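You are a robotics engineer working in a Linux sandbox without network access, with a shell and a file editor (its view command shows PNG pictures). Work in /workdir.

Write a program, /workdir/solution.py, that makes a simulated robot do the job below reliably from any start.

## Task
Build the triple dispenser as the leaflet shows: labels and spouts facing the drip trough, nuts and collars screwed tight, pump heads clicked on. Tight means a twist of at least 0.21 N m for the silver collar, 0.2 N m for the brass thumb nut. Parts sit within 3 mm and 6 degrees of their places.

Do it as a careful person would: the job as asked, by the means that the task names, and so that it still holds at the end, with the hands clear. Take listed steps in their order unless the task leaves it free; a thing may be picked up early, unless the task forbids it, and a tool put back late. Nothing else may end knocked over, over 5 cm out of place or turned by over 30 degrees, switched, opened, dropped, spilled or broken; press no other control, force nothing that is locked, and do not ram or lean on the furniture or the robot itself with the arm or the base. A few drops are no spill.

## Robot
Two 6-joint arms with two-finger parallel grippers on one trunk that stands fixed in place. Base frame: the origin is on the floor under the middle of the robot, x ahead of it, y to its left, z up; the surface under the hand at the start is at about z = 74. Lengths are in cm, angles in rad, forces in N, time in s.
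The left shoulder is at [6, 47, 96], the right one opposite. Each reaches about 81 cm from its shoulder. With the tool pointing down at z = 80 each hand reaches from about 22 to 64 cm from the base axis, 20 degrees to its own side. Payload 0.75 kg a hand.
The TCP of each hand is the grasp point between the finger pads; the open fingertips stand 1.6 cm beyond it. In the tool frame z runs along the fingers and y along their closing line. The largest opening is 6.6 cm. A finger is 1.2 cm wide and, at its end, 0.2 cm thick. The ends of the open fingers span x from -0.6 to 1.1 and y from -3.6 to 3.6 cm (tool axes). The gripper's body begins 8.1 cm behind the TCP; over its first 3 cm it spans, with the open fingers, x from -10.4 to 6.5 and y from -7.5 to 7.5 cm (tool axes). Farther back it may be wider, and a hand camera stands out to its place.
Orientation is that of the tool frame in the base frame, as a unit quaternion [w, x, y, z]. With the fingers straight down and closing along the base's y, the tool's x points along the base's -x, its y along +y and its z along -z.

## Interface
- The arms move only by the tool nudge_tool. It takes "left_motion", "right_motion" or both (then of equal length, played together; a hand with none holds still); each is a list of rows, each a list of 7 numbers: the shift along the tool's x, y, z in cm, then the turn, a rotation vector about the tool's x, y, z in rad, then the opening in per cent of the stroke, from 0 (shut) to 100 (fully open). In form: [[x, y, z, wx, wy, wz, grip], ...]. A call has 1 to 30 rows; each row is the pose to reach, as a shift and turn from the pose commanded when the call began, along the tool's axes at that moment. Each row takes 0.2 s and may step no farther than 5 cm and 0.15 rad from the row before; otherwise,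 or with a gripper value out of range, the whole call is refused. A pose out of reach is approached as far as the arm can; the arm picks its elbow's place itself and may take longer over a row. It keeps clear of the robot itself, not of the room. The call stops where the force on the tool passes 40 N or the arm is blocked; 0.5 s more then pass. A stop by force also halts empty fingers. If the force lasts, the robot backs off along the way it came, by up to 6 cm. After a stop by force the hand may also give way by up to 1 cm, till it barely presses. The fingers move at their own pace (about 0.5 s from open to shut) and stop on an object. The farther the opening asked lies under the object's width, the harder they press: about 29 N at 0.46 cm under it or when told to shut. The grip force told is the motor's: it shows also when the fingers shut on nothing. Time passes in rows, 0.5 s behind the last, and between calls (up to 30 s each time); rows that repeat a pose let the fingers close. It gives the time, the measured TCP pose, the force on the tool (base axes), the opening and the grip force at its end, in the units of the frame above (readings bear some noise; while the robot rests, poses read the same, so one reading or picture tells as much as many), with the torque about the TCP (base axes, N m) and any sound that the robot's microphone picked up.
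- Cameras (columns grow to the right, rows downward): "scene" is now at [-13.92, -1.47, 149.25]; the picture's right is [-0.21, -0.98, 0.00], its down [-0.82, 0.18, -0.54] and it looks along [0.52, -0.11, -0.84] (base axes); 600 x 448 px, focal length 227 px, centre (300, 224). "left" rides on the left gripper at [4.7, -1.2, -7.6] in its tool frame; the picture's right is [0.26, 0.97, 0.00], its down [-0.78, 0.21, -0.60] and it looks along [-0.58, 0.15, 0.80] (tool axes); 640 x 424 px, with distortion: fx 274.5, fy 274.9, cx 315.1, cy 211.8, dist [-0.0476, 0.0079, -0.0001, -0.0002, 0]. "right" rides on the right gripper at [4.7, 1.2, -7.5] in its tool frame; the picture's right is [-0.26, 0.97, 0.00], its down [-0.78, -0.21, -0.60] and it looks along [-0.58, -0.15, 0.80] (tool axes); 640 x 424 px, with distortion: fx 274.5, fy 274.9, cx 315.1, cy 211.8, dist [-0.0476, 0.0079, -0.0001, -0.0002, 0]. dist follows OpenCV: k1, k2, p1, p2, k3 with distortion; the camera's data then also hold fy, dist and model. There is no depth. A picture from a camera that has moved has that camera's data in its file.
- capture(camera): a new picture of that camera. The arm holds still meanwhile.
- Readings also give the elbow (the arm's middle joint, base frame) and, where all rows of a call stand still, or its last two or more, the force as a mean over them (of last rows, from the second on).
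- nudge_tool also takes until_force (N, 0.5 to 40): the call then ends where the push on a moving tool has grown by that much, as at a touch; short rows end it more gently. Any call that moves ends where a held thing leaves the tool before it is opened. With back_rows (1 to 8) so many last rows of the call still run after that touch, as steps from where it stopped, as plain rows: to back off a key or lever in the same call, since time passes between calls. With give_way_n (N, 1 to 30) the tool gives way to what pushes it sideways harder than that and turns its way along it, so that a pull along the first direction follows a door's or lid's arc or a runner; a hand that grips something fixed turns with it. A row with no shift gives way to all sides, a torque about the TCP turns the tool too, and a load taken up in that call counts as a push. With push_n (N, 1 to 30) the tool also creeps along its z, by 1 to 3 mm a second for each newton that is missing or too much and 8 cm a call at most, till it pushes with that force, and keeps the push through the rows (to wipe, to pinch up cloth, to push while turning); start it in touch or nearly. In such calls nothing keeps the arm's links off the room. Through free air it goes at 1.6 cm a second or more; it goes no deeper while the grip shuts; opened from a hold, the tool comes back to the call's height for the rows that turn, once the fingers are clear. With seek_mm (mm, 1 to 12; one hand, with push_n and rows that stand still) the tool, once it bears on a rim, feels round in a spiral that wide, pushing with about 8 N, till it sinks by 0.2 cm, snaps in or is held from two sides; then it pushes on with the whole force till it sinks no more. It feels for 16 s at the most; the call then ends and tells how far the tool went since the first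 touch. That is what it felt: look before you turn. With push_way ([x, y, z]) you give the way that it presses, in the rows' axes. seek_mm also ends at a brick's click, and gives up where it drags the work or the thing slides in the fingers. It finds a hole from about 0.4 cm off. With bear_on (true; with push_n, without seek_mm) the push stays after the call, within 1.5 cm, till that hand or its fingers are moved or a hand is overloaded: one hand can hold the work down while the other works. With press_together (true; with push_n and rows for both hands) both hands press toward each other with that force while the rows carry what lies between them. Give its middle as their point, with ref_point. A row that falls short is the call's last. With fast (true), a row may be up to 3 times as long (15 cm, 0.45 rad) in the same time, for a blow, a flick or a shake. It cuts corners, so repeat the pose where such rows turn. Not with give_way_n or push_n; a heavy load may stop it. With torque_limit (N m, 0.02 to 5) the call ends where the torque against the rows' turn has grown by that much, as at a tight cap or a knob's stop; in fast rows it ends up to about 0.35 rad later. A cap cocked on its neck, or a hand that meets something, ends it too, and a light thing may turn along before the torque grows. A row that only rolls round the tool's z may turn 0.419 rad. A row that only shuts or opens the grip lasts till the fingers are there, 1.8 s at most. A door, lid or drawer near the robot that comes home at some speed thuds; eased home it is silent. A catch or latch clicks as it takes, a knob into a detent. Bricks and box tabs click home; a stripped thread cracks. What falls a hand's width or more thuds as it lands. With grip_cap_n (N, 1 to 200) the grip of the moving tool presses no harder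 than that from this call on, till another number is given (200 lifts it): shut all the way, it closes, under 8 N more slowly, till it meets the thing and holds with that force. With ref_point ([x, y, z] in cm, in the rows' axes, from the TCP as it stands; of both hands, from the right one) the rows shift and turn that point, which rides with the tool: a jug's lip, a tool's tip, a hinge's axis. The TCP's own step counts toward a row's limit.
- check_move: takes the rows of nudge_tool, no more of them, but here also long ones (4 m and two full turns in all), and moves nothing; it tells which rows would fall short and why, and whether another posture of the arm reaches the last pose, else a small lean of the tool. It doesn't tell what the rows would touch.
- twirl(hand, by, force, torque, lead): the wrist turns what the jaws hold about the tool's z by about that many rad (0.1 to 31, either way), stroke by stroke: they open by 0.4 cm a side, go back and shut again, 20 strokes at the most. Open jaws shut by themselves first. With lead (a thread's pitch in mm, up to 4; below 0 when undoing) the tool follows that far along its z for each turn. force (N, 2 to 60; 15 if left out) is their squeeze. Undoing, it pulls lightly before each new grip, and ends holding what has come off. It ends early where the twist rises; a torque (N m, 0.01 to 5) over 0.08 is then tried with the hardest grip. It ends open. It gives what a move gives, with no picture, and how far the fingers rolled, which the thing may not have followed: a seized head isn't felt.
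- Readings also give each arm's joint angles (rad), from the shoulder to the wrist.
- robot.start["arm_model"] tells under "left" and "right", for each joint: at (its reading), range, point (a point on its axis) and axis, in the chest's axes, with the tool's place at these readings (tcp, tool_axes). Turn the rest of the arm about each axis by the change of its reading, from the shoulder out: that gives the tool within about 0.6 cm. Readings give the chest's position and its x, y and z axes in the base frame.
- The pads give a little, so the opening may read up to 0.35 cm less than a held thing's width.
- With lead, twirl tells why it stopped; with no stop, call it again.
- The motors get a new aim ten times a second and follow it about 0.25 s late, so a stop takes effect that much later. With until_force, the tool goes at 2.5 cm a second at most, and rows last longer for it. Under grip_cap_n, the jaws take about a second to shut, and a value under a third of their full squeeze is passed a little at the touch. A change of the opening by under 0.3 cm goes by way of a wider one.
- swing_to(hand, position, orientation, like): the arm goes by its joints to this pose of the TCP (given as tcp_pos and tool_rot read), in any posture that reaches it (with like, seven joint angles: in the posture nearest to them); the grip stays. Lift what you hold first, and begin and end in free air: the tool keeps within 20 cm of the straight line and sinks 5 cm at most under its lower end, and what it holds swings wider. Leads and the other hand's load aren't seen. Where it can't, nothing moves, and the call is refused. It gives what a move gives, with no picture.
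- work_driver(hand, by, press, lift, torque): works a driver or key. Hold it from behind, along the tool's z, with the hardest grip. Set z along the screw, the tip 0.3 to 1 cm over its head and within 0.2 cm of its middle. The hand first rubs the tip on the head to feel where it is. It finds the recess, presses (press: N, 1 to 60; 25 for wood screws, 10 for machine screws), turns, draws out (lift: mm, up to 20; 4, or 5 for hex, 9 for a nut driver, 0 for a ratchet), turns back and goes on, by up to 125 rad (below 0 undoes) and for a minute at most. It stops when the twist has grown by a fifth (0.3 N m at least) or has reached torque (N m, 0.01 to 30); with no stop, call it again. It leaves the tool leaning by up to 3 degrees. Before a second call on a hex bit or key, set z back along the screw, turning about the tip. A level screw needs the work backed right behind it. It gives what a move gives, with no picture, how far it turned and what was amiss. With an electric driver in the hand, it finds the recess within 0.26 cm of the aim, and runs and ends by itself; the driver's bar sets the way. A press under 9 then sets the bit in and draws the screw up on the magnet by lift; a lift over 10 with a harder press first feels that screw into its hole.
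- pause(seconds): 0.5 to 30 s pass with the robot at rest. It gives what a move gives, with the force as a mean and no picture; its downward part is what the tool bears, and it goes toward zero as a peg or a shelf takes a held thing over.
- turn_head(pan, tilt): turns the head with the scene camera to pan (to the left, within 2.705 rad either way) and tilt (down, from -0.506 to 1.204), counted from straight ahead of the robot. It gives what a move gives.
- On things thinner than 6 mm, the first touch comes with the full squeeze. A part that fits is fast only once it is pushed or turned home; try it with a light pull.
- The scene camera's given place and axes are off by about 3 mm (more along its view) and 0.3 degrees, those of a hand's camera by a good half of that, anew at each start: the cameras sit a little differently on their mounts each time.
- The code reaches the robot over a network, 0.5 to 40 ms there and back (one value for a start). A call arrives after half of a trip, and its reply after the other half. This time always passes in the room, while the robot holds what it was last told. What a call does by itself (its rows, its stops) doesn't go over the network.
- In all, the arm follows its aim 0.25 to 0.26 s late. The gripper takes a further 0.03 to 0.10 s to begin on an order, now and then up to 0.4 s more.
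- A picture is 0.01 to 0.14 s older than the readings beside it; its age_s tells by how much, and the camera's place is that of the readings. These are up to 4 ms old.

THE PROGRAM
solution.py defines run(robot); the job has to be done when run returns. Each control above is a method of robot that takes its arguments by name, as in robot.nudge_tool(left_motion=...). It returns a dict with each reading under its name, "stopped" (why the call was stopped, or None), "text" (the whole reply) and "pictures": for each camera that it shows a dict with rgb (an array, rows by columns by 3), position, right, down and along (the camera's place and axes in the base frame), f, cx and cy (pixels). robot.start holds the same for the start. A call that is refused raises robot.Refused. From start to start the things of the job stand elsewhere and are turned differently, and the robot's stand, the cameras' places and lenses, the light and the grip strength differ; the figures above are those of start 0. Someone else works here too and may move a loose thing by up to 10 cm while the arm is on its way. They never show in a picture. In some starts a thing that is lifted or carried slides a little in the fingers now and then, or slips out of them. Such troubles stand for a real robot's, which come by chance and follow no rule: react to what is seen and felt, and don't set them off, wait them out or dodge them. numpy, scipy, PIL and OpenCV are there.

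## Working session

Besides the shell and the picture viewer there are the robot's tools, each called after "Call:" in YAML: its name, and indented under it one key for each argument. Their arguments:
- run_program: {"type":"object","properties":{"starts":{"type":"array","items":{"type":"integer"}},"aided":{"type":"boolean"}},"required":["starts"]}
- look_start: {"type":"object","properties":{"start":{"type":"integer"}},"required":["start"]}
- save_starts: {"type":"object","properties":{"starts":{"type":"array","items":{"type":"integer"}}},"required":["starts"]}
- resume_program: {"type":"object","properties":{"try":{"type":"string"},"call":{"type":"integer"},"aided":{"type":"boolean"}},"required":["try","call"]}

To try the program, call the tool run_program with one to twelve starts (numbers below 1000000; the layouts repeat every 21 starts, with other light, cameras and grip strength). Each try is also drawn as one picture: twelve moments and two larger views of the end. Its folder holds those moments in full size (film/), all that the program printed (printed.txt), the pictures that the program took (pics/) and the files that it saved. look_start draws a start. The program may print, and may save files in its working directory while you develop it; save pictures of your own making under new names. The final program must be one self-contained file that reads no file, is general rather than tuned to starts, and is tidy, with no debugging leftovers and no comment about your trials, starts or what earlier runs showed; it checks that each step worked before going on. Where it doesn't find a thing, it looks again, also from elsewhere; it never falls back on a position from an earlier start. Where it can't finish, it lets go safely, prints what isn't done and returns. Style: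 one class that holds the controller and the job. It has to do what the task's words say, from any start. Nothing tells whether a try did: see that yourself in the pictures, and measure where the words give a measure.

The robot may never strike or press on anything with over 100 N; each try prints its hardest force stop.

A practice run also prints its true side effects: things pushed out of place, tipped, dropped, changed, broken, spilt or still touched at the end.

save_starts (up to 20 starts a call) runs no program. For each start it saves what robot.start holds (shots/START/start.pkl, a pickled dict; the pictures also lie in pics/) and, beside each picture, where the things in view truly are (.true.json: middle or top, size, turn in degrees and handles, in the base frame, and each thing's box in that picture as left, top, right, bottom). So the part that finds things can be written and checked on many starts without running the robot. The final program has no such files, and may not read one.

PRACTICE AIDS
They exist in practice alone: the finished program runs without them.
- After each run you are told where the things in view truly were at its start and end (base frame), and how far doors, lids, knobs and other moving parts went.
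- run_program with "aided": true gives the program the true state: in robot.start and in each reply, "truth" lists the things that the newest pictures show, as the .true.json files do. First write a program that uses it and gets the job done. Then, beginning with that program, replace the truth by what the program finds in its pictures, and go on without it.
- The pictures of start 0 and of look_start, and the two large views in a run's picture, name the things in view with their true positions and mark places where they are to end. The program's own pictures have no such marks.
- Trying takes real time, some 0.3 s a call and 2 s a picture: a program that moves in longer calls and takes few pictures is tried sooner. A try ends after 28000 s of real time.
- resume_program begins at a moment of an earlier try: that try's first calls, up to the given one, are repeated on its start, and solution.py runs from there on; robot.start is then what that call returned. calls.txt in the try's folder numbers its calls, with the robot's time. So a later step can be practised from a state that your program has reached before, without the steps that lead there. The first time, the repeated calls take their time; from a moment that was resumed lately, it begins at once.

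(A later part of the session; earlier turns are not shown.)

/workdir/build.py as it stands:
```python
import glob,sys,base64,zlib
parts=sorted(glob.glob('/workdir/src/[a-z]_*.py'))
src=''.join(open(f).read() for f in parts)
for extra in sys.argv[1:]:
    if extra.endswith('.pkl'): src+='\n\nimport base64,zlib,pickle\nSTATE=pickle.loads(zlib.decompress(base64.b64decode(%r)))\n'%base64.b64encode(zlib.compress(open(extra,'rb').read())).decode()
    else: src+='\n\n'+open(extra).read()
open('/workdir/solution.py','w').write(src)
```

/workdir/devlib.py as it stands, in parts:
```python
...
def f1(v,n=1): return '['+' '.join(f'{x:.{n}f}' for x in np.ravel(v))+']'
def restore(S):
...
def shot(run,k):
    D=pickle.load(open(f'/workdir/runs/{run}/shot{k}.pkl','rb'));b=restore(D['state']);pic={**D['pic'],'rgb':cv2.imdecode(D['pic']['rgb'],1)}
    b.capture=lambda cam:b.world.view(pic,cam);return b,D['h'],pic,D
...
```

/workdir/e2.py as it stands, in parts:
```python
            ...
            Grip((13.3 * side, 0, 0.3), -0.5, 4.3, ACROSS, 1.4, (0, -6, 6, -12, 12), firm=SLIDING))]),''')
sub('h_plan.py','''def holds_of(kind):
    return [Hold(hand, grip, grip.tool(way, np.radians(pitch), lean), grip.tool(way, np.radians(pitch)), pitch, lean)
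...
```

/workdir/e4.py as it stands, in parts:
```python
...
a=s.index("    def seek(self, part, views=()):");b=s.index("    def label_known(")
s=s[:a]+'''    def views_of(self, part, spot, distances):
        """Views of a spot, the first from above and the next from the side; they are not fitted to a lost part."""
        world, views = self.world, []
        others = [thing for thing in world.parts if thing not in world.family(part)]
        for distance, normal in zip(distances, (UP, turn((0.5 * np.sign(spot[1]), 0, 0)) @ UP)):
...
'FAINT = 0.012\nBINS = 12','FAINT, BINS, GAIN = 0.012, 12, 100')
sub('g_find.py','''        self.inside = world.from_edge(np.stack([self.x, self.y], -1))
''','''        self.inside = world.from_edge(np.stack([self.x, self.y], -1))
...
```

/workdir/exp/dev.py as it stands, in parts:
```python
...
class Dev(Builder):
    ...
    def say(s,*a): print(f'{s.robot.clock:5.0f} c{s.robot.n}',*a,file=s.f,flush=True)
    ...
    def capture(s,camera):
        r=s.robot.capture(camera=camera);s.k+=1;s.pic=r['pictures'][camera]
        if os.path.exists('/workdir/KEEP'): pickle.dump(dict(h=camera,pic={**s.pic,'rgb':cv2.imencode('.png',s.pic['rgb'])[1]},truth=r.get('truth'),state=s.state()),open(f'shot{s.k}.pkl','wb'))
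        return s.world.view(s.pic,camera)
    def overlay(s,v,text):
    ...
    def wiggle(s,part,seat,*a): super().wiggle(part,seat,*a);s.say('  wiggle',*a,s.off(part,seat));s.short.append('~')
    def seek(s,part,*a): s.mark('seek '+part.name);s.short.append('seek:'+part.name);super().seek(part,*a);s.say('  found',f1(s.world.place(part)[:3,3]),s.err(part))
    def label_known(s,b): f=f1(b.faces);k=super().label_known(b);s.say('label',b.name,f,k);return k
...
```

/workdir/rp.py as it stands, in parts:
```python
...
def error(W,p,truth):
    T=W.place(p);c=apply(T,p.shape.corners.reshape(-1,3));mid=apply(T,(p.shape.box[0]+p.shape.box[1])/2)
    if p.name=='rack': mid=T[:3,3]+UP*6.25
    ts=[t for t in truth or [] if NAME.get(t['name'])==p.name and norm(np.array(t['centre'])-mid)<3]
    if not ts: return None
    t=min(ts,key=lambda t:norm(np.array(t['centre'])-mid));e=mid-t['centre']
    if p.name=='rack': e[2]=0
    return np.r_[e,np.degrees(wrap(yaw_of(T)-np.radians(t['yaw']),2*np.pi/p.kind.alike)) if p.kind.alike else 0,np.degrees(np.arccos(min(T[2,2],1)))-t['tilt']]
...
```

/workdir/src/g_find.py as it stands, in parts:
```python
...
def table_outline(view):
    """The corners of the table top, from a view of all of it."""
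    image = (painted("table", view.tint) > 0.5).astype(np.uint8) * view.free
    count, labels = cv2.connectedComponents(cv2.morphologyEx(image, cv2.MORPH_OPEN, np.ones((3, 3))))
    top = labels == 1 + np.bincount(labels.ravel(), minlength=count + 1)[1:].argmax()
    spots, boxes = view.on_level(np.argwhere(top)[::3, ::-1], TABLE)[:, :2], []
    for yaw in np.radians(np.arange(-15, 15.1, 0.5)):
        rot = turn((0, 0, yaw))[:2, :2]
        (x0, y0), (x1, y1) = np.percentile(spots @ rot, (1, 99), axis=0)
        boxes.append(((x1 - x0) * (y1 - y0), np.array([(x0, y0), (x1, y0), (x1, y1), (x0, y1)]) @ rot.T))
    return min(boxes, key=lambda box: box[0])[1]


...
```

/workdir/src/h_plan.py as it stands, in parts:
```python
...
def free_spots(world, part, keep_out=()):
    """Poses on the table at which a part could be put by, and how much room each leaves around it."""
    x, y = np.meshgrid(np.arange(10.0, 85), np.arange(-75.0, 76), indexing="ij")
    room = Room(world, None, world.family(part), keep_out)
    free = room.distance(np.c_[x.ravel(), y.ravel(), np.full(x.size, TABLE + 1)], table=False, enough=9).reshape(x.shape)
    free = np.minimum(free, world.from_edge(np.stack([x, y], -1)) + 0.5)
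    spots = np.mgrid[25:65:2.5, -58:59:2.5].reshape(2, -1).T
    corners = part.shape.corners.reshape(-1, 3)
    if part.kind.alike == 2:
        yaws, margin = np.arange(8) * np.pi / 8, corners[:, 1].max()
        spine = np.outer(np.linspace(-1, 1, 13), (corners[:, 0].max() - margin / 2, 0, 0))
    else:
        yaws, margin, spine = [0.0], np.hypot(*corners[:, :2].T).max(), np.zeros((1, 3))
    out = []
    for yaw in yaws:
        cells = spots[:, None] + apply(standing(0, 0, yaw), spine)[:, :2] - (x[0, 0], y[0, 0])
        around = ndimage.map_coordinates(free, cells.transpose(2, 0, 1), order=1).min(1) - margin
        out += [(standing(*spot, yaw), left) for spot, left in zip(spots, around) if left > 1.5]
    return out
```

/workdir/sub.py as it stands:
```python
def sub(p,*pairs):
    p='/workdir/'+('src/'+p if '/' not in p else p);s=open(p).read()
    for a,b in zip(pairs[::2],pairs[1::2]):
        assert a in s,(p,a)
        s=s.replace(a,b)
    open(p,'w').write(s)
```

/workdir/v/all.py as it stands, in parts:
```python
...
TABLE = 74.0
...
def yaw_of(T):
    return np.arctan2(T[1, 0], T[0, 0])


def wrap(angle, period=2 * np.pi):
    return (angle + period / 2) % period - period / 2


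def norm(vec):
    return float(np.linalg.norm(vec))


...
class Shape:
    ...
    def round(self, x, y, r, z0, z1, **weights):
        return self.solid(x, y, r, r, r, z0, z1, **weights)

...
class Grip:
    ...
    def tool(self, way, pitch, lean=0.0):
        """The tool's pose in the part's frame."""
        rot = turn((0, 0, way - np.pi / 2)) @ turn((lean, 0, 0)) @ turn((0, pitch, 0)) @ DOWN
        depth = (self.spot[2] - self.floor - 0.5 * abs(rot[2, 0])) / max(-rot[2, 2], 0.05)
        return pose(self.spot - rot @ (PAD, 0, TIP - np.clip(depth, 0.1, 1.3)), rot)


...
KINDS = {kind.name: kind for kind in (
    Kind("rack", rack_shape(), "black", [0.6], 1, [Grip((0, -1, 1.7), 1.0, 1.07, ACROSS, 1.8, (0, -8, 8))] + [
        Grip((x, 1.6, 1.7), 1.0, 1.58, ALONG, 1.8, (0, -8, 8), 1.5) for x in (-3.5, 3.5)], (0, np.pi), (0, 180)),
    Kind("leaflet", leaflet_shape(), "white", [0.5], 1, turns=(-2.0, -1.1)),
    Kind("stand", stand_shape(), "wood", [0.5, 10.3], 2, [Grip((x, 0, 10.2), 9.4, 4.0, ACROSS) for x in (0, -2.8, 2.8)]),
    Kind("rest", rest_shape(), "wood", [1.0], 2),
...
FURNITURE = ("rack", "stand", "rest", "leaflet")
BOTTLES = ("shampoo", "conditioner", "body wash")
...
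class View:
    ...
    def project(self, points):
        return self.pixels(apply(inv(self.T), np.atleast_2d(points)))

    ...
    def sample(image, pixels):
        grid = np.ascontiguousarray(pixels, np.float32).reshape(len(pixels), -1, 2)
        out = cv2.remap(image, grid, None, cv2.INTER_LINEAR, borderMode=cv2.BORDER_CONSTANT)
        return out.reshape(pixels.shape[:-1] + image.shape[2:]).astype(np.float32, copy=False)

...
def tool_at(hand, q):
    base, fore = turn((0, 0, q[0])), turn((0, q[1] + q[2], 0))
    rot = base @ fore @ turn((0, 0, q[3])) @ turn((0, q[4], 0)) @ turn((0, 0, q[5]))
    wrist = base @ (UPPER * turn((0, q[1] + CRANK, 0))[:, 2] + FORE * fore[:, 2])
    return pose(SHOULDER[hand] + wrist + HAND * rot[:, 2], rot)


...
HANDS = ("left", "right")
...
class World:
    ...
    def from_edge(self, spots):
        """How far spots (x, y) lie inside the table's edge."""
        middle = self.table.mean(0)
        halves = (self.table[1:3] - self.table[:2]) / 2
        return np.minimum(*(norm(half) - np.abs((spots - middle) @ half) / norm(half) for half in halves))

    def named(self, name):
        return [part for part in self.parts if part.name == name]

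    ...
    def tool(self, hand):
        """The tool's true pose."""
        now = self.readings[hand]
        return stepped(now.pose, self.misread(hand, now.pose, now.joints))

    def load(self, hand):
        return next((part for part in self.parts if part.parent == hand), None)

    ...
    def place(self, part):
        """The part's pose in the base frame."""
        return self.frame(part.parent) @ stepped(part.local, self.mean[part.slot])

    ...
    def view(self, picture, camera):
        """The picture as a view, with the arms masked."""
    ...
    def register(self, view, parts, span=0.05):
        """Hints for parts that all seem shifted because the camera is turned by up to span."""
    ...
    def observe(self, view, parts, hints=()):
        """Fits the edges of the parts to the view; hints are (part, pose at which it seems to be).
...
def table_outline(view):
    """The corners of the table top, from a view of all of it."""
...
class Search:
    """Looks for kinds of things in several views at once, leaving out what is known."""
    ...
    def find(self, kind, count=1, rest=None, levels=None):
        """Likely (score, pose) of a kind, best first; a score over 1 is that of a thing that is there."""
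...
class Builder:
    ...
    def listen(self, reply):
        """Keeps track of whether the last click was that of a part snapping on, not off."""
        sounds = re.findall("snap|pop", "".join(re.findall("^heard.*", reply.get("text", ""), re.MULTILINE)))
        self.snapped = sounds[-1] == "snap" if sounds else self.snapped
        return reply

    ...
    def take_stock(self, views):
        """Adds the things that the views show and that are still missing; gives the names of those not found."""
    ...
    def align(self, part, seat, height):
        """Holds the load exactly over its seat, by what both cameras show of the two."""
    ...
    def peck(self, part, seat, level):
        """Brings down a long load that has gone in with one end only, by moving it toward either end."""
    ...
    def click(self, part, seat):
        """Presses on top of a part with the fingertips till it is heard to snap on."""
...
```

```bash
cd /workdir; export OMP_NUM_THREADS=1; pgrep -fa rp.py; sed -i 's/b.heard=.../b.snapped=False;/' devlib.py; grep -c snapped devlib.py
cat > t57.py <<'E'
# survey regression from saved shots
from rp import *
for run in sys.argv[1:]:
    ks=[]
    for k in range(1,14): ks.append(shot(run,k))
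    b=ks[-1][0];W=b.world;views=[]
    for b2,h,pic,D in ks: views.append(b2.world.view(pic,h))
    W.table=table_outline(views[0]);W.observe(views[-1],W.parts,W.register(views[-1],W.parts))
    miss=b.take_stock(views);tr=[t for k in ks for t in k[3]['truth'] or []];o=[]
    for p in W.parts:
        e=error(W,p,tr)
        if p.name in BOTTLES and e is not None:
            y=wrap(np.radians(e[3])+p.faces.argmax()*np.pi/2);o.append(f'{np.degrees(y):.0f}/{np.sort(p.faces)[-1]-np.sort(p.faces)[-2]:.0f}')
        if e is not None and norm(e[:2])>.7 or e is None and p.name not in FURNITURE+('nut',): o.append(p.name+'?')
    print(run,miss,*o,flush=True)
E
time (python3 t57.py 018_start2{1,2,3,4,5,6} > v/o2.txt 2>&1 & python3 t57.py 018_start2{7,8,9} 018_start3{0,1} 017_start19; wait; cat v/o2.txt); tail -n +4 v/o1.txt
```

```text
1
018_start27 [] 1/0 -1/5 1/1 head? collar?
018_start28 [] -1/2 1/1 -0/2 head?
018_start29 [] 1/0 0/1 -1/2 head? collar?
018_start30 ['head'] 1/5 shampoo? 1/1 1/0 head? collar?
018_start31 [] -0/1 -1/1 2/2 head? collar?
017_start19 [] 1/1 -0/4 1/2 head? collar?
018_start21 [] -1/3 0/2 -0/2 head? collar?
018_start22 [] -0/1 0/1 0/2 head? collar?
018_start23 [] rack? pump? pump? 0/0 shampoo? 1/0 body wash? trough? bar? -89/0 conditioner? head? sleeve? sleeve? collar? collar?
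018_start24 [] 1/2 -89/0 1/1 head? collar?
018_start25 [] 0/1 1/1 -90/0 head? collar?
018_start26 [] -90/0 -90/0 -90/0 head? collar?
grid 6 rms [0.07 0.06 0.04 0.44 1.51] z -0.20 worst 28#48[0.0 0.0 0.1 0.5 -2.3] 28#47[0.1 -0.1 0.0 0.6 -2.2] 25#37[0.1 0.0 -0.0 -0.6 0.8]
sleeve 10 rms [0.06 0.06 0.03 0.00 0.40] z -0.00 worst 25#78[0.1 -0.1 0.0 0.0 0.3] 21#105[0.0 0.1 -0.0 0.0 0.4] 21#97[0.1 0.0 0.1 0.0 0.3]
pump 34 rms [0.07 0.07 0.10 0.00 0.74] z 0.11 worst 25#173[-0.1 0.2 -0.1 0.0 -0.9] 25#191[0.1 -0.0 -0.3 0.0 0.0] 21#220[-0.2 -0.1 0.0 0.0 -0.8]
collar 21 rms [0.06 0.05 0.05 0.00 0.88] z -0.04 worst 21#228[0.1 -0.1 -0.1 0.0 -0.1] 28#252[0.1 -0.0 -0.1 0.0 1.3] 28#254[0.1 -0.0 -0.0 0.0 0.9]
real	1m57.278s
user	3m47.290s
sys	0m1.147s
```

```bash
cd /workdir; export OMP_NUM_THREADS=1; cat > t58.py <<'E'
from rp import *
run=sys.argv[1];ks=[shot(run,k) for k in range(1,14)]
b=ks[-1][0];W=b.world;views=[b2.world.view(pic,h) for b2,h,pic,D in ks];old=W.table
W.table=table_outline(views[0]);W.observe(views[-1],W.parts,W.register(views[-1],W.parts));print(b.take_stock(views));tr=[t for k in ks for t in k[3]['truth'] or []]
print([(p.name[:4],f1(W.place(p)[:2,3]),f1(error(W,p,tr)[:2]) if error(W,p,tr) is not None else '') for p in W.parts if p.name in('rack','head','shampoo')])
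print([(n[:4],f1(T[:2,3])) for n,T,_ in pickle.load(open(f'runs/{run}/world.pkl','rb')) if n in('rack','head','shampoo')]);print(f1(W.table,0),f1(old,0))
s=Search(W,views,without=W.named('head'));print([(round(c,2),f1(T[:2,3])) for c,T in s.find(KINDS['head'],3)])
E
python3 t58.py 018_start30 > v/o2.txt & python3 t58.py 018_start23; wait; cat v/o2.txt; grep -m1 assemble runs/018_start30/log.txt runs/018_start29/log.txt
```

```text
[]
[('rack', '[45.4 7.3]', '[-0.4 0.6]'), ('sham', '[43.6 29.2]', '[-0.6 0.6]'), ('head', '[50.6 -36.0]', '[-0.2 0.6]'), ('head', '[41.6 -39.6]', '[-0.0 0.7]'), ('head', '[43.2 -30.5]', '')]
[('rack', '[45.4 7.3]'), ('sham', '[43.6 29.2]'), ('head', '[50.7 -36.0]'), ('head', '[41.6 -39.6]'), ('head', '[43.2 -30.5]')]
[22 -58 91 -59 92 69 23 70] [22 71 22 -60 94 -60 94 71]
[(np.float64(1.89), '[41.7 -39.4]'), (np.float64(1.86), '[50.8 -35.8]'), (np.float64(1.74), '[43.2 -30.4]'), (np.float64(0.46), '[42.5 -1.4]'), (np.float64(0.29), '[48.9 1.1]'), (np.float64(0.24), '[46.2 1.3]')]
['head']
[('rack', '[52.5 2.4]', '[0.6 0.1]'), ('sham', '[63.2 27.3]', '[0.6 0.4]'), ('head', '[41.0 -7.3]', ''), ('head', '[47.2 -28.9]', '[0.4 0.2]')]
[('rack', '[52.5 2.4]'), ('sham', '[63.2 27.3]'), ('head', '[41.0 -7.2]'), ('head', '[47.2 -28.8]'), ('head', '[28.6 -39.4]')]
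[28 -65 99 -65 99 65 28 65] [28 -66 101 -66 101 67 28 67]
[(np.float64(1.87), '[40.9 -7.4]'), (np.float64(1.85), '[47.1 -28.8]'), (np.float64(0.45), '[50.7 11.7]'), (np.float64(0.23), '[56.3 1.1]'), (np.float64(0.19), '[57.2 10.6]'), (np.float64(0.18), '[54.5 8.2]')]
runs/018_start30/log.txt:   41 c32 == assemble
runs/018_start29/log.txt:   40 c32 == assemble
```

```bash
cd /workdir; export OMP_NUM_THREADS=1; python3 - <<'E'
from sub import sub
sub('g_find.py','np.percentile(spots @ rot, (1, 99), axis=0)','np.percentile(spots @ rot, (1, 99), axis=0) + [[-0.9], [0.9]]')
sub('../exp/dev.py',"        return s.world.view(s.pic,camera)","        s.listen(r);return s.world.view(s.pic,camera)","    def seek(s,part,*a)","    def peck(s,part,seat,*a): r=super().peck(part,seat,*a);s.say('  peck',r);s.short.append('^');return r\n    def click(s,part,seat): s.say('press',part.name);s.short.append('!');super().click(part,seat)\n    def align(s,part,seat,*a): s.say('aim',f1(seat.local[:3,3]-seat.spot,2),f'{np.degrees(yaw_of(seat.local)):.1f}');super().align(part,seat,*a)\n    def seek(s,part,*a)")
E
python3 t58.py 018_start30 | head -1 & python3 t58.py 018_start22 | cut -c1-300; wait; python3 - <<'E'
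from devlib import *
b,h,pic,D=shot('018_start30',1);W=b.world;v=W.view(pic,h)
im=cv2.resize(np.ascontiguousarray(v.rgb[230:330,350:520,::-1]),None,fx=4,fy=4,interpolation=cv2.INTER_CUBIC)
c=table_outline(v);cv2.polylines(im,[((v.project(np.c_[c,[TABLE]*4])-(350,230)+.5)*4).round().astype(np.int32)],True,(0,0,255));cv2.imwrite('v/a.png',im)
E
```

```text
[]
[('rack', '[52.2 4.1]', '[0.3 -0.0]'), ('sham', '[44.0 28.3]', '[0.2 0.0]'), ('head', '[44.8 -17.1]', '[0.3 -0.1]'), ('head', '[41.5 -27.0]', '[0.2 -0.1]'), ('head', '[71.1 -21.4]', '')]
[]Traceback (most recent call last):
  File "<stdin>", line 3, in <module>
  File "/workdir/sub.py", line 2, in sub
    p='/workdir/'+('src/'+p if '/' not in p else p);s=open(p).read()
                                                      ~~~~^^^
FileNotFoundError: [Errno 2] No such file or directory: '/workdir/../exp/dev.py'
Traceback (most recent call last):
  File "/workdir/t58.py", line 6, in <module>
    print([(n[:4],f1(T[:2,3])) for n,T,_ in pickle.load(open(f'runs/{run}/world.pkl','rb')) if n in('rack','head','shampoo')]);print(f1(W.table,0),f1(old,0))
                                                        ~~~~^^^^^^^^^^^^^^^^^^^^^^^^^^^^^^
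FileNotFoundError: [Errno 2] No such file or directory: 'runs/018_start22/world.pkl'
```

View /workdir/v/a.png

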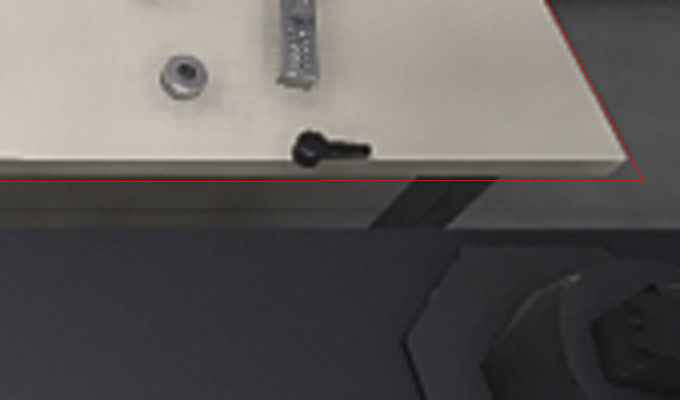

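```bash
cd /workdir; export OMP_NUM_THREADS=1; python3 - <<'E'
from sub import sub
sub('exp/dev.py',"        return s.world.view(s.pic,camera)","        s.listen(r);return s.world.view(s.pic,camera)","    def seek(s,part,*a)","    def peck(s,part,seat,*a): r=super().peck(part,seat,*a);s.say('  peck',r);s.short.append('^');return r\n    def click(s,part,seat): s.say('press',part.name);s.short.append('!');super().click(part,seat)\n    def align(s,part,seat,*a): s.say('aim',f1(seat.local[:3,3]-seat.spot,2),f'{np.degrees(yaw_of(seat.local)):.1f}');super().align(part,seat,*a)\n    def seek(s,part,*a)")
from devlib import *
for run in sorted(glob.glob('runs/018*')):
    b,h,pic,D=shot(run[5:],1);W=b.world;v=W.view(pic,h);c=table_outline(v);x0=c[:,0].min()
    xs=np.arange(x0-2,x0+6,.25);ys=np.arange(-50,50.)
    pr=np.array([np.median(v.sample(v.rgb[...,1].astype(np.float32),v.project(np.c_[0*ys+x,ys,0*ys+TABLE]))) for x in xs])
    print(run[-2:],f'{x0:.1f} mid {c[:,0].mean():.1f}',f1(pr[::2],0))
E
cat runs/018_start30/*.txt | grep -i "head" | grep -v " c[0-9]" | head -5 | cut -c1-300; ls runs/018_start30 | grep -v "shot\|^o[0-9]\|state"
```

```text
21 22.3 mid 58.3 [52 52 51 49 70 83 146 173 174 173 171 170 168 169 168 167]
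22 25.8 mid 62.4 [67 71 71 73 73 74 80 98 100 183 195 193 193 194 193 193]
23 21.2 mid 57.3 [58 58 57 57 57 54 60 118 146 194 187 186 187 187 187 187]
24 21.8 mid 57.4 [63 63 62 62 60 93 111 202 200 198 198 198 196 195 195 193]
25 21.1 mid 57.3 [55 55 54 54 54 50 80 99 180 180 180 180 180 179 179 177]
26 26.3 mid 62.5 [61 61 62 62 64 84 75 164 187 185 185 186 185 183 183 181]
27 21.3 mid 58.0 [65 65 65 64 63 58 71 117 190 204 204 204 204 203 203 202]
28 20.8 mid 57.0 [53 53 52 52 52 49 62 102 130 178 174 172 170 168 166 162]
29 22.4 mid 58.3 [55 54 54 53 59 90 120 174 183 182 181 181 181 182 182 183]
30 27.1 mid 63.6 [64 65 65 67 66 84 106 103 156 202 196 195 195 195 194 193 192]
31 20.9 mid 57.1 [58 58 57 57 57 55 79 98 141 192 186 186 185 182 182 181]
7 8.9 s turn_head
Not fitted: 1 x trough, 1 x grid, 1 x shampoo, 1 x conditioner, 1 x body wash, 2 x sleeve, 1 x bar, 2 x nut, 3 x pump, 3 x collar, 3 x head
calls.txt
film
film.png
log.txt
pics
plays.pkl
printed.txt
solution.py
world.pkl
```

```bash
cd /workdir; export OMP_NUM_THREADS=1; python3 - <<'E'
from sub import sub
sub('h_plan.py','world.from_edge(np.stack([x, y], -1)) + 0.5)','world.from_edge(np.stack([x, y], -1)) - 0.9)')
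E
python3 dry.py 12 > v/o2.txt 2>&1 & python3 dry.py 10; wait; cat v/o2.txt; python3 build.py exp/dev.py
```

```text
10 sham:l0>[38,17] trou:r0>[37,-58] head:r0>[60,-58] rack:r7 trou:r0 grid:r0 sham:l35 P cond:l21 body:l7 P slee:l0>[27,12] slee:r14 P slee:l0 P bar:l35^ bar:r35^ P>[52,-11] bar:r7 nut:l0 P>[28,9] nut:r7 P nut:l7 pump:r0 pump:r0 pump:r7 coll:r0 coll:r0 P coll:l7 P P head:r0 head:r0 P head:r35>[55,-20] head:r0 P | 1218s looks 233 cpu 46
12 grid:r0>[37,-56] trou:r0>[63,-48] rack:l14 trou:r0 P grid:r0 sham:l0 P>[30,14] sham:r28 P cond:l21 P body:l7 P slee:l0>[28,12] slee:r14 P slee:l0 P bar:l28 nut:l0 P>[27,10] nut:r7 P nut:l7 pump:r0 pump:r0 pump:r7 coll:r0 coll:r14 P coll:r0 P head:r0 head:r0 P head:r0 P | 1173s looks 226 cpu 45
```

```bash
cd /workdir; grep -l "slipped" runs/*/log.txt | tr '\n' ' '; python3 - <<'E'
from devlib import *
import os
for f in sorted(glob.glob('runs/01[3-8]*/log.txt')):
    L=open(f).read().splitlines();run=f.split('/')[1]
    for i,l in enumerate(L):
        if 'slipped' in l and 'TROUBLE' in l:
            n=int(l.split()[1][1:]);print(run,l.split('TROUBLE')[1][:24],'|',L[i-1][14:150])
            if os.path.exists(f'runs/{run}/plays.pkl'):
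                P=[p for p in pickle.load(open(f'runs/{run}/plays.pkl','rb')) if p['n']<n];p=P[-1];print('    last',p['fn'][-3:],f1(tool_at(p['h'],p['q'])[:3,3]),p['t'],'|',l[:6],[x[12:70] for x in L[i:i+12] if 'found' in x])
E
```

```text
runs/015_start12/log.txt runs/017_start19/log.txt runs/018_start21/log.txt runs/018_start23/log.txt runs/018_start30/log.txt 015_start12  the grid slipped from t |  ! unt=14.0 /11 stopped in row 1 (right hand): the held thing left the tool; the commanded pose is now the measured one F [-1 -0 -1] M0.
    last ['travel', 'follow', 'drive'] [26.9 -32.2 78.9] 88.2 |    90  ['found [27.9 -35.3 74.0] [-0.11 0.09 -0.00]-1']
017_start19  the nut slipped from th |   ! /15 stopped in row 7 (right hand): the held thing left the tool; the commanded pose is now the measured one F [-5 -6 -1] M-0.01
    last ['rise', 'follow', 'drive'] [31.2 8.1 79.0] 153.0 |   155  [' found [31.4 8.2 74.0] -']
018_start21  the sleeve slipped from | idth 2.08 32.7
    last ['grasp', 'set_grip', 'set_grip'] [45.2 -5.5 81.7] 594.5 |   596  [' found [45.1 -5.8 74.0] [-0.06 -0.08 -0.00]']
018_start23  the nut slipped from th | idth 2.42 33.3
    last ['grasp', 'set_grip', 'set_grip'] [48.2 -3.6 76.0] 987.6 |   989  [' found [44.2 0.1 74.0] -']
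018_start30  the trough slipped from |   ! /25 stopped in row 10 (left hand): the held thing left the tool; the commanded pose is now the measured one F [4 1 -0] M0.05
    last ['park', 'follow', 'drive'] [26.9 -51.0 106.3] 209.9 |   213  [' found [45.3 55.4 74.0] [0.45 0.89 -0.00]1', ' found [45.3 55.4 74.0] [0.48 0.88 -0.00]0']
```

```bash
cd /workdir; grep -B9 -A3 -m1 "slipped" runs/018_start30/log.txt | cut -c1-130;  grep -B7 -A5 -m1 "slipped" runs/018_start23/log.txt | cut -c1-130; python3 - <<'E'
from devlib import *
for run in('018_start30',):
    st=[f for f in sorted(glob.glob(f'runs/{run}/state*.pkl'),key=lambda f:int(f.split('state')[1][:-4]))]
    for f in st:
        S=pickle.load(open(f,'rb'))
        if S['lost']: b=restore(S);print(f,f1(b.world.place(b.lost[0])[:3,3]),f'{np.degrees(yaw_of(b.world.place(b.lost[0]))):.0f}',[(h,f1(b.world.tool(h)[:3,3])) for h in HANDS],[(p.name[:4],f1(b.world.place(p)[:2,3],0)) for p in b.world.parts if b.world.place(p)[1,3]>15]);break
E
```

```text
  191 c98    #25 r  rack [0.44 0.20 0.02]0 rack [0.44 0.20 0.02]0
  191 c98 dragged [37.3 -9.6] -91
  191 c98 == fit trough
  191 c98 grasp trough left 7 1 0.8 [37.2 49.8 74.0]
  195 c100    #26 l  trough [0.41 0.56 0.00]1 rack [0.44 0.20 0.02]0
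  197 c102    #27 l  trough [0.40 0.55 0.00]0 rack [0.44 0.20 0.02]0
  203 c107   width 3.48 33.7
  205 c108   in [0.25 -0.00 0.52]
  213 c110      ! /25 stopped in row 10 (left hand): the held thing left the tool; the commanded pose is now the measured one F [4
  213 c110 TROUBLE the trough slipped from the fingers
  216 c112 == seek trough
  228 c119   found [45.3 55.4 74.0] [0.45 0.89 -0.00]1
  228 c119 == fit trough
  968 c545   lower -0.25 0.12 F [-4 4 2]
  970 c546   lower -0.70 0.07 F [-3 4 4]
  974 c549 down nut [47.7 -3.4 74.0]
  974 c549 grasp nut right 7 0 0.3 [47.7 -3.4 74.0]
  983 c552    #122 r  nut - rack [-0.36 0.46 0.05]0
  986 c554    #123 r  nut - rack [-0.35 0.46 0.05]0
  988 c555   width 2.42 33.3
  989 c556 TROUBLE the nut slipped from the fingers
  992 c558 == seek nut
 1008 c563   found [44.2 0.1 74.0] -
 1008 c563 == fit nut
 1008 c563 grasp nut right 14 0 0.7 [44.2 0.1 74.0]
 1020 c566    #126 r  nut - rack [-0.38 0.45 0.05]0
runs/018_start30/state112.pkl [36.8 36.7 74.0] -107 [('left', '[37.3 39.8 95.7]'), ('right', '[27.1 -51.1 106.4]')] [('sham', '[63 27]'), ('body', '[40 33]'), ('trou', '[37 37]'), ('nut', '[51 28]'), ('nut', '[49 36]'), ('cond', '[48 48]'), ('slee', '[47 29]'), ('slee', '[56 36]')]
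```

Call:
run_program:
  starts: [32,33]
  aided: true

```text
start 32: the program ran to its end; ended at 1874 s after 1213 calls; force stops 0; side effects: none; picture: runs/019_start32/film.png
truly, at the start (base frame, cm): dispenser rack middle [45.9, 3.3, 80.2], turned 83.0 degrees; shampoo bottle middle [44.6, 24.0, 80.3], turned -81.0 degrees; white pump middle [56.9, -24.1, 81.5], turned 93.0 degrees; conditioner bottle middle [57.7, 28.2, 80.3], turned 175.0 degrees; white pump middle [57.2, -29.6, 81.5], turned 93.0 degrees; body wash bottle middle [37.6, 34.9, 80.3], turned 33.0 degrees; white pump middle [57.5, -35.1, 81.5], turned 93.0 degrees; spacer sleeve middle [27.3, 45.5, 78.3], turned 79.0 degrees; spacer sleeve middle [51.3, 33.7, 78.3], turned 86.0 degrees; lock bar middle [60.7, 8.4, 75.6], turned -97.0 degrees; drip trough middle [32.4, 11.1, 75.3], turned -93.0 degrees; drip grid middle [37.8, -38.5, 75.7], turned 156.0 degrees; silver collar middle [67.5, -15.9, 74.9], turned 0.0 degrees; black pump head middle [48.8, -15.1, 75.0], turned 93.0 degrees; silver collar middle [61.0, -15.8, 74.9], turned 58.0 degrees; black pump head middle [30.4, -21.0, 75.0], turned -5.0 degrees
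truly, at the end (base frame, cm): dispenser rack middle [36.4, -5.3, 80.2], turned 92.0 degrees; shampoo bottle middle [34.4, -12.5, 81.1], turned 92.0 degrees; white pump middle [33.9, 1.5, 84.1], turned 121.0 degrees; conditioner bottle middle [34.3, -5.3, 81.1], turned 92.0 degrees; white pump middle [34.3, -5.3, 84.1], turned 137.0 degrees; body wash bottle middle [33.9, 1.5, 81.1], turned 91.0 degrees; white pump middle [34.5, -12.5, 84.1], turned 122.0 degrees; spacer sleeve middle [33.7, 7.4, 80.5], turned 22.0 degrees; spacer sleeve middle [34.8, -18.3, 80.5], turned 31.0 degrees; lock bar middle [34.3, -5.5, 85.0], turned -88.0 degrees; drip trough middle [40.0, -5.3, 76.1], turned 92.0 degrees; drip grid middle [40.1, -5.1, 76.9], turned 92.0 degrees; silver collar middle [34.3, -5.4, 87.0], turned 9.0 degrees; black pump head middle [36.1, -12.5, 90.7], turned 92.0 degrees; silver collar middle [33.9, 1.5, 87.0], turned 68.0 degrees; black pump head middle [35.6, 1.6, 90.7], turned 92.0 degrees
The dispenser is built.
>tr >he >he >he >co D t g ~ ~ s c b >sl s s >ba b >nu ~ n n p p p c <the fingers do not get around the collar> c ~ c ~ h ~ h h | anchors 17 real 3114 cpu 285 MB 278

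start 33: the program ran to its end; ended at 1828 s after 1211 calls; force stops 0; side effects: none; picture: runs/019_start33/film.png
truly, at the start (base frame, cm): dispenser rack middle [42.3, 6.0, 80.2], turned 101.0 degrees; shampoo bottle middle [62.5, 46.8, 80.3], turned 25.0 degrees; white pump middle [55.5, -27.4, 81.5], turned 72.0 degrees; conditioner bottle middle [54.0, 46.8, 80.3], turned -104.0 degrees; white pump middle [53.7, -32.6, 81.5], turned 72.0 degrees; body wash bottle middle [45.7, 36.1, 80.3], turned -6.0 degrees; white pump middle [52.0, -37.9, 81.5], turned 72.0 degrees; spacer sleeve middle [33.9, 43.6, 78.3], turned 123.0 degrees; spacer sleeve middle [38.3, 34.6, 78.3], turned 58.0 degrees; lock bar middle [58.6, 4.5, 75.6], turned -85.0 degrees; drip trough middle [36.3, -15.4, 75.3], turned 178.0 degrees; drip grid middle [29.1, -30.6, 75.7], turned -93.0 degrees; silver collar middle [43.2, -36.4, 74.9], turned 102.0 degrees; black pump head middle [52.3, -47.6, 75.0], turned -138.0 degrees; silver collar middle [51.0, -17.1, 74.9], turned 81.0 degrees; black pump head middle [37.4, -33.9, 75.0], turned 13.0 degrees
truly, at the end (base frame, cm): dispenser rack middle [35.5, -6.9, 80.2], turned 90.0 degrees; shampoo bottle middle [33.2, -13.9, 81.1], turned 88.0 degrees; white pump middle [33.3, 0.1, 84.1], turned 105.0 degrees; conditioner bottle middle [33.3, -6.8, 81.1], turned 89.0 degrees; white pump middle [33.4, -6.8, 84.1], turned 118.0 degrees; body wash bottle middle [33.3, 0.1, 81.1], turned 88.0 degrees; white pump middle [33.2, -13.9, 84.1], turned 104.0 degrees; spacer sleeve middle [33.4, 5.9, 80.5], turned 63.0 degrees; spacer sleeve middle [33.1, -19.7, 80.5], turned -17.0 degrees; lock bar middle [33.3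, -6.9, 85.0], turned -90.0 degrees; drip trough middle [38.9, -6.8, 76.1], turned -90.0 degrees; drip grid middle [38.9, -6.6, 76.9], turned -90.0 degrees; silver collar middle [33.2, -13.9, 87.0], turned 178.0 degrees; black pump head middle [34.9, -13.9, 90.7], turned 91.0 degrees; silver collar middle [33.3, 0.1, 87.0], turned 70.0 degrees; black pump head middle [35.0, 0.0, 90.7], turned 89.0 degrees
The dispenser is built.
>gr >tr >co D ~ ~ t g >sh s c b >sl s s b >nu ~ n n p p p c c c h h h | anchors 22 real 2885 cpu 260 MB 277
```

```bash
cd /workdir; ls; wc -l src/*.py exp/dev.py solution.py; df -h . | tail -1; ls -d */ | head -50
```

```text
KEEP
ba.py
build.py
cam.py
devlib.py
dry.py
e1.py
e2.py
e3.py
e4.py
exp
lg.sh
lq.sh
lr.py
ov.py
pics
pl.py
probe_res.pkl
rp.py
runfaces.sh
runs
sheet.py
shots
show.py
solution.py
src
src_018
src_old1
st.py
start0
sub.py
t1.py
t10.py
t11.py
t12.py
t13.py
t14.py
t15.py
t16.py
t17.py
t18.py
t1shapes.py
t2.py
t20.py
t21.py
t22.py
t23.py
t24.py
t25.py
t26.py
t27.py
t28.py
t3.py
t30.py
t31.py
t32.py
t33.py
t34.py
t35.py
t4.py
t40.py
t41.py
t42.py
t43.py
t44.py
t45.py
t46.py
t47.py
t48.py
t49.py
t5.py
t50.py
t51.py
t52.py
t53.py
t54.py
t55.py
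t56.py
t57.py
t58.py
t6.py
t7.py
t8.py
t9.py
v
    84 src/a_geom.py
   135 src/b_shape.py
   159 src/c_parts.py
   200 src/d_view.py
    83 src/e_kin.py
   370 src/f_world.py
   120 src/g_find.py
   229 src/h_plan.py
   256 src/i_ctrl.py
   220 src/j_see.py
   304 src/k_hand.py
   198 src/l_job.py
     4 src/z_run.py
   103 exp/dev.py
  2467 solution.py
  4932 total
/dev/vda        252G  6.6G   75G   9% /
exp/
pics/
runs/
shots/
src/
src_018/
src_old1/
start0/
v/
```

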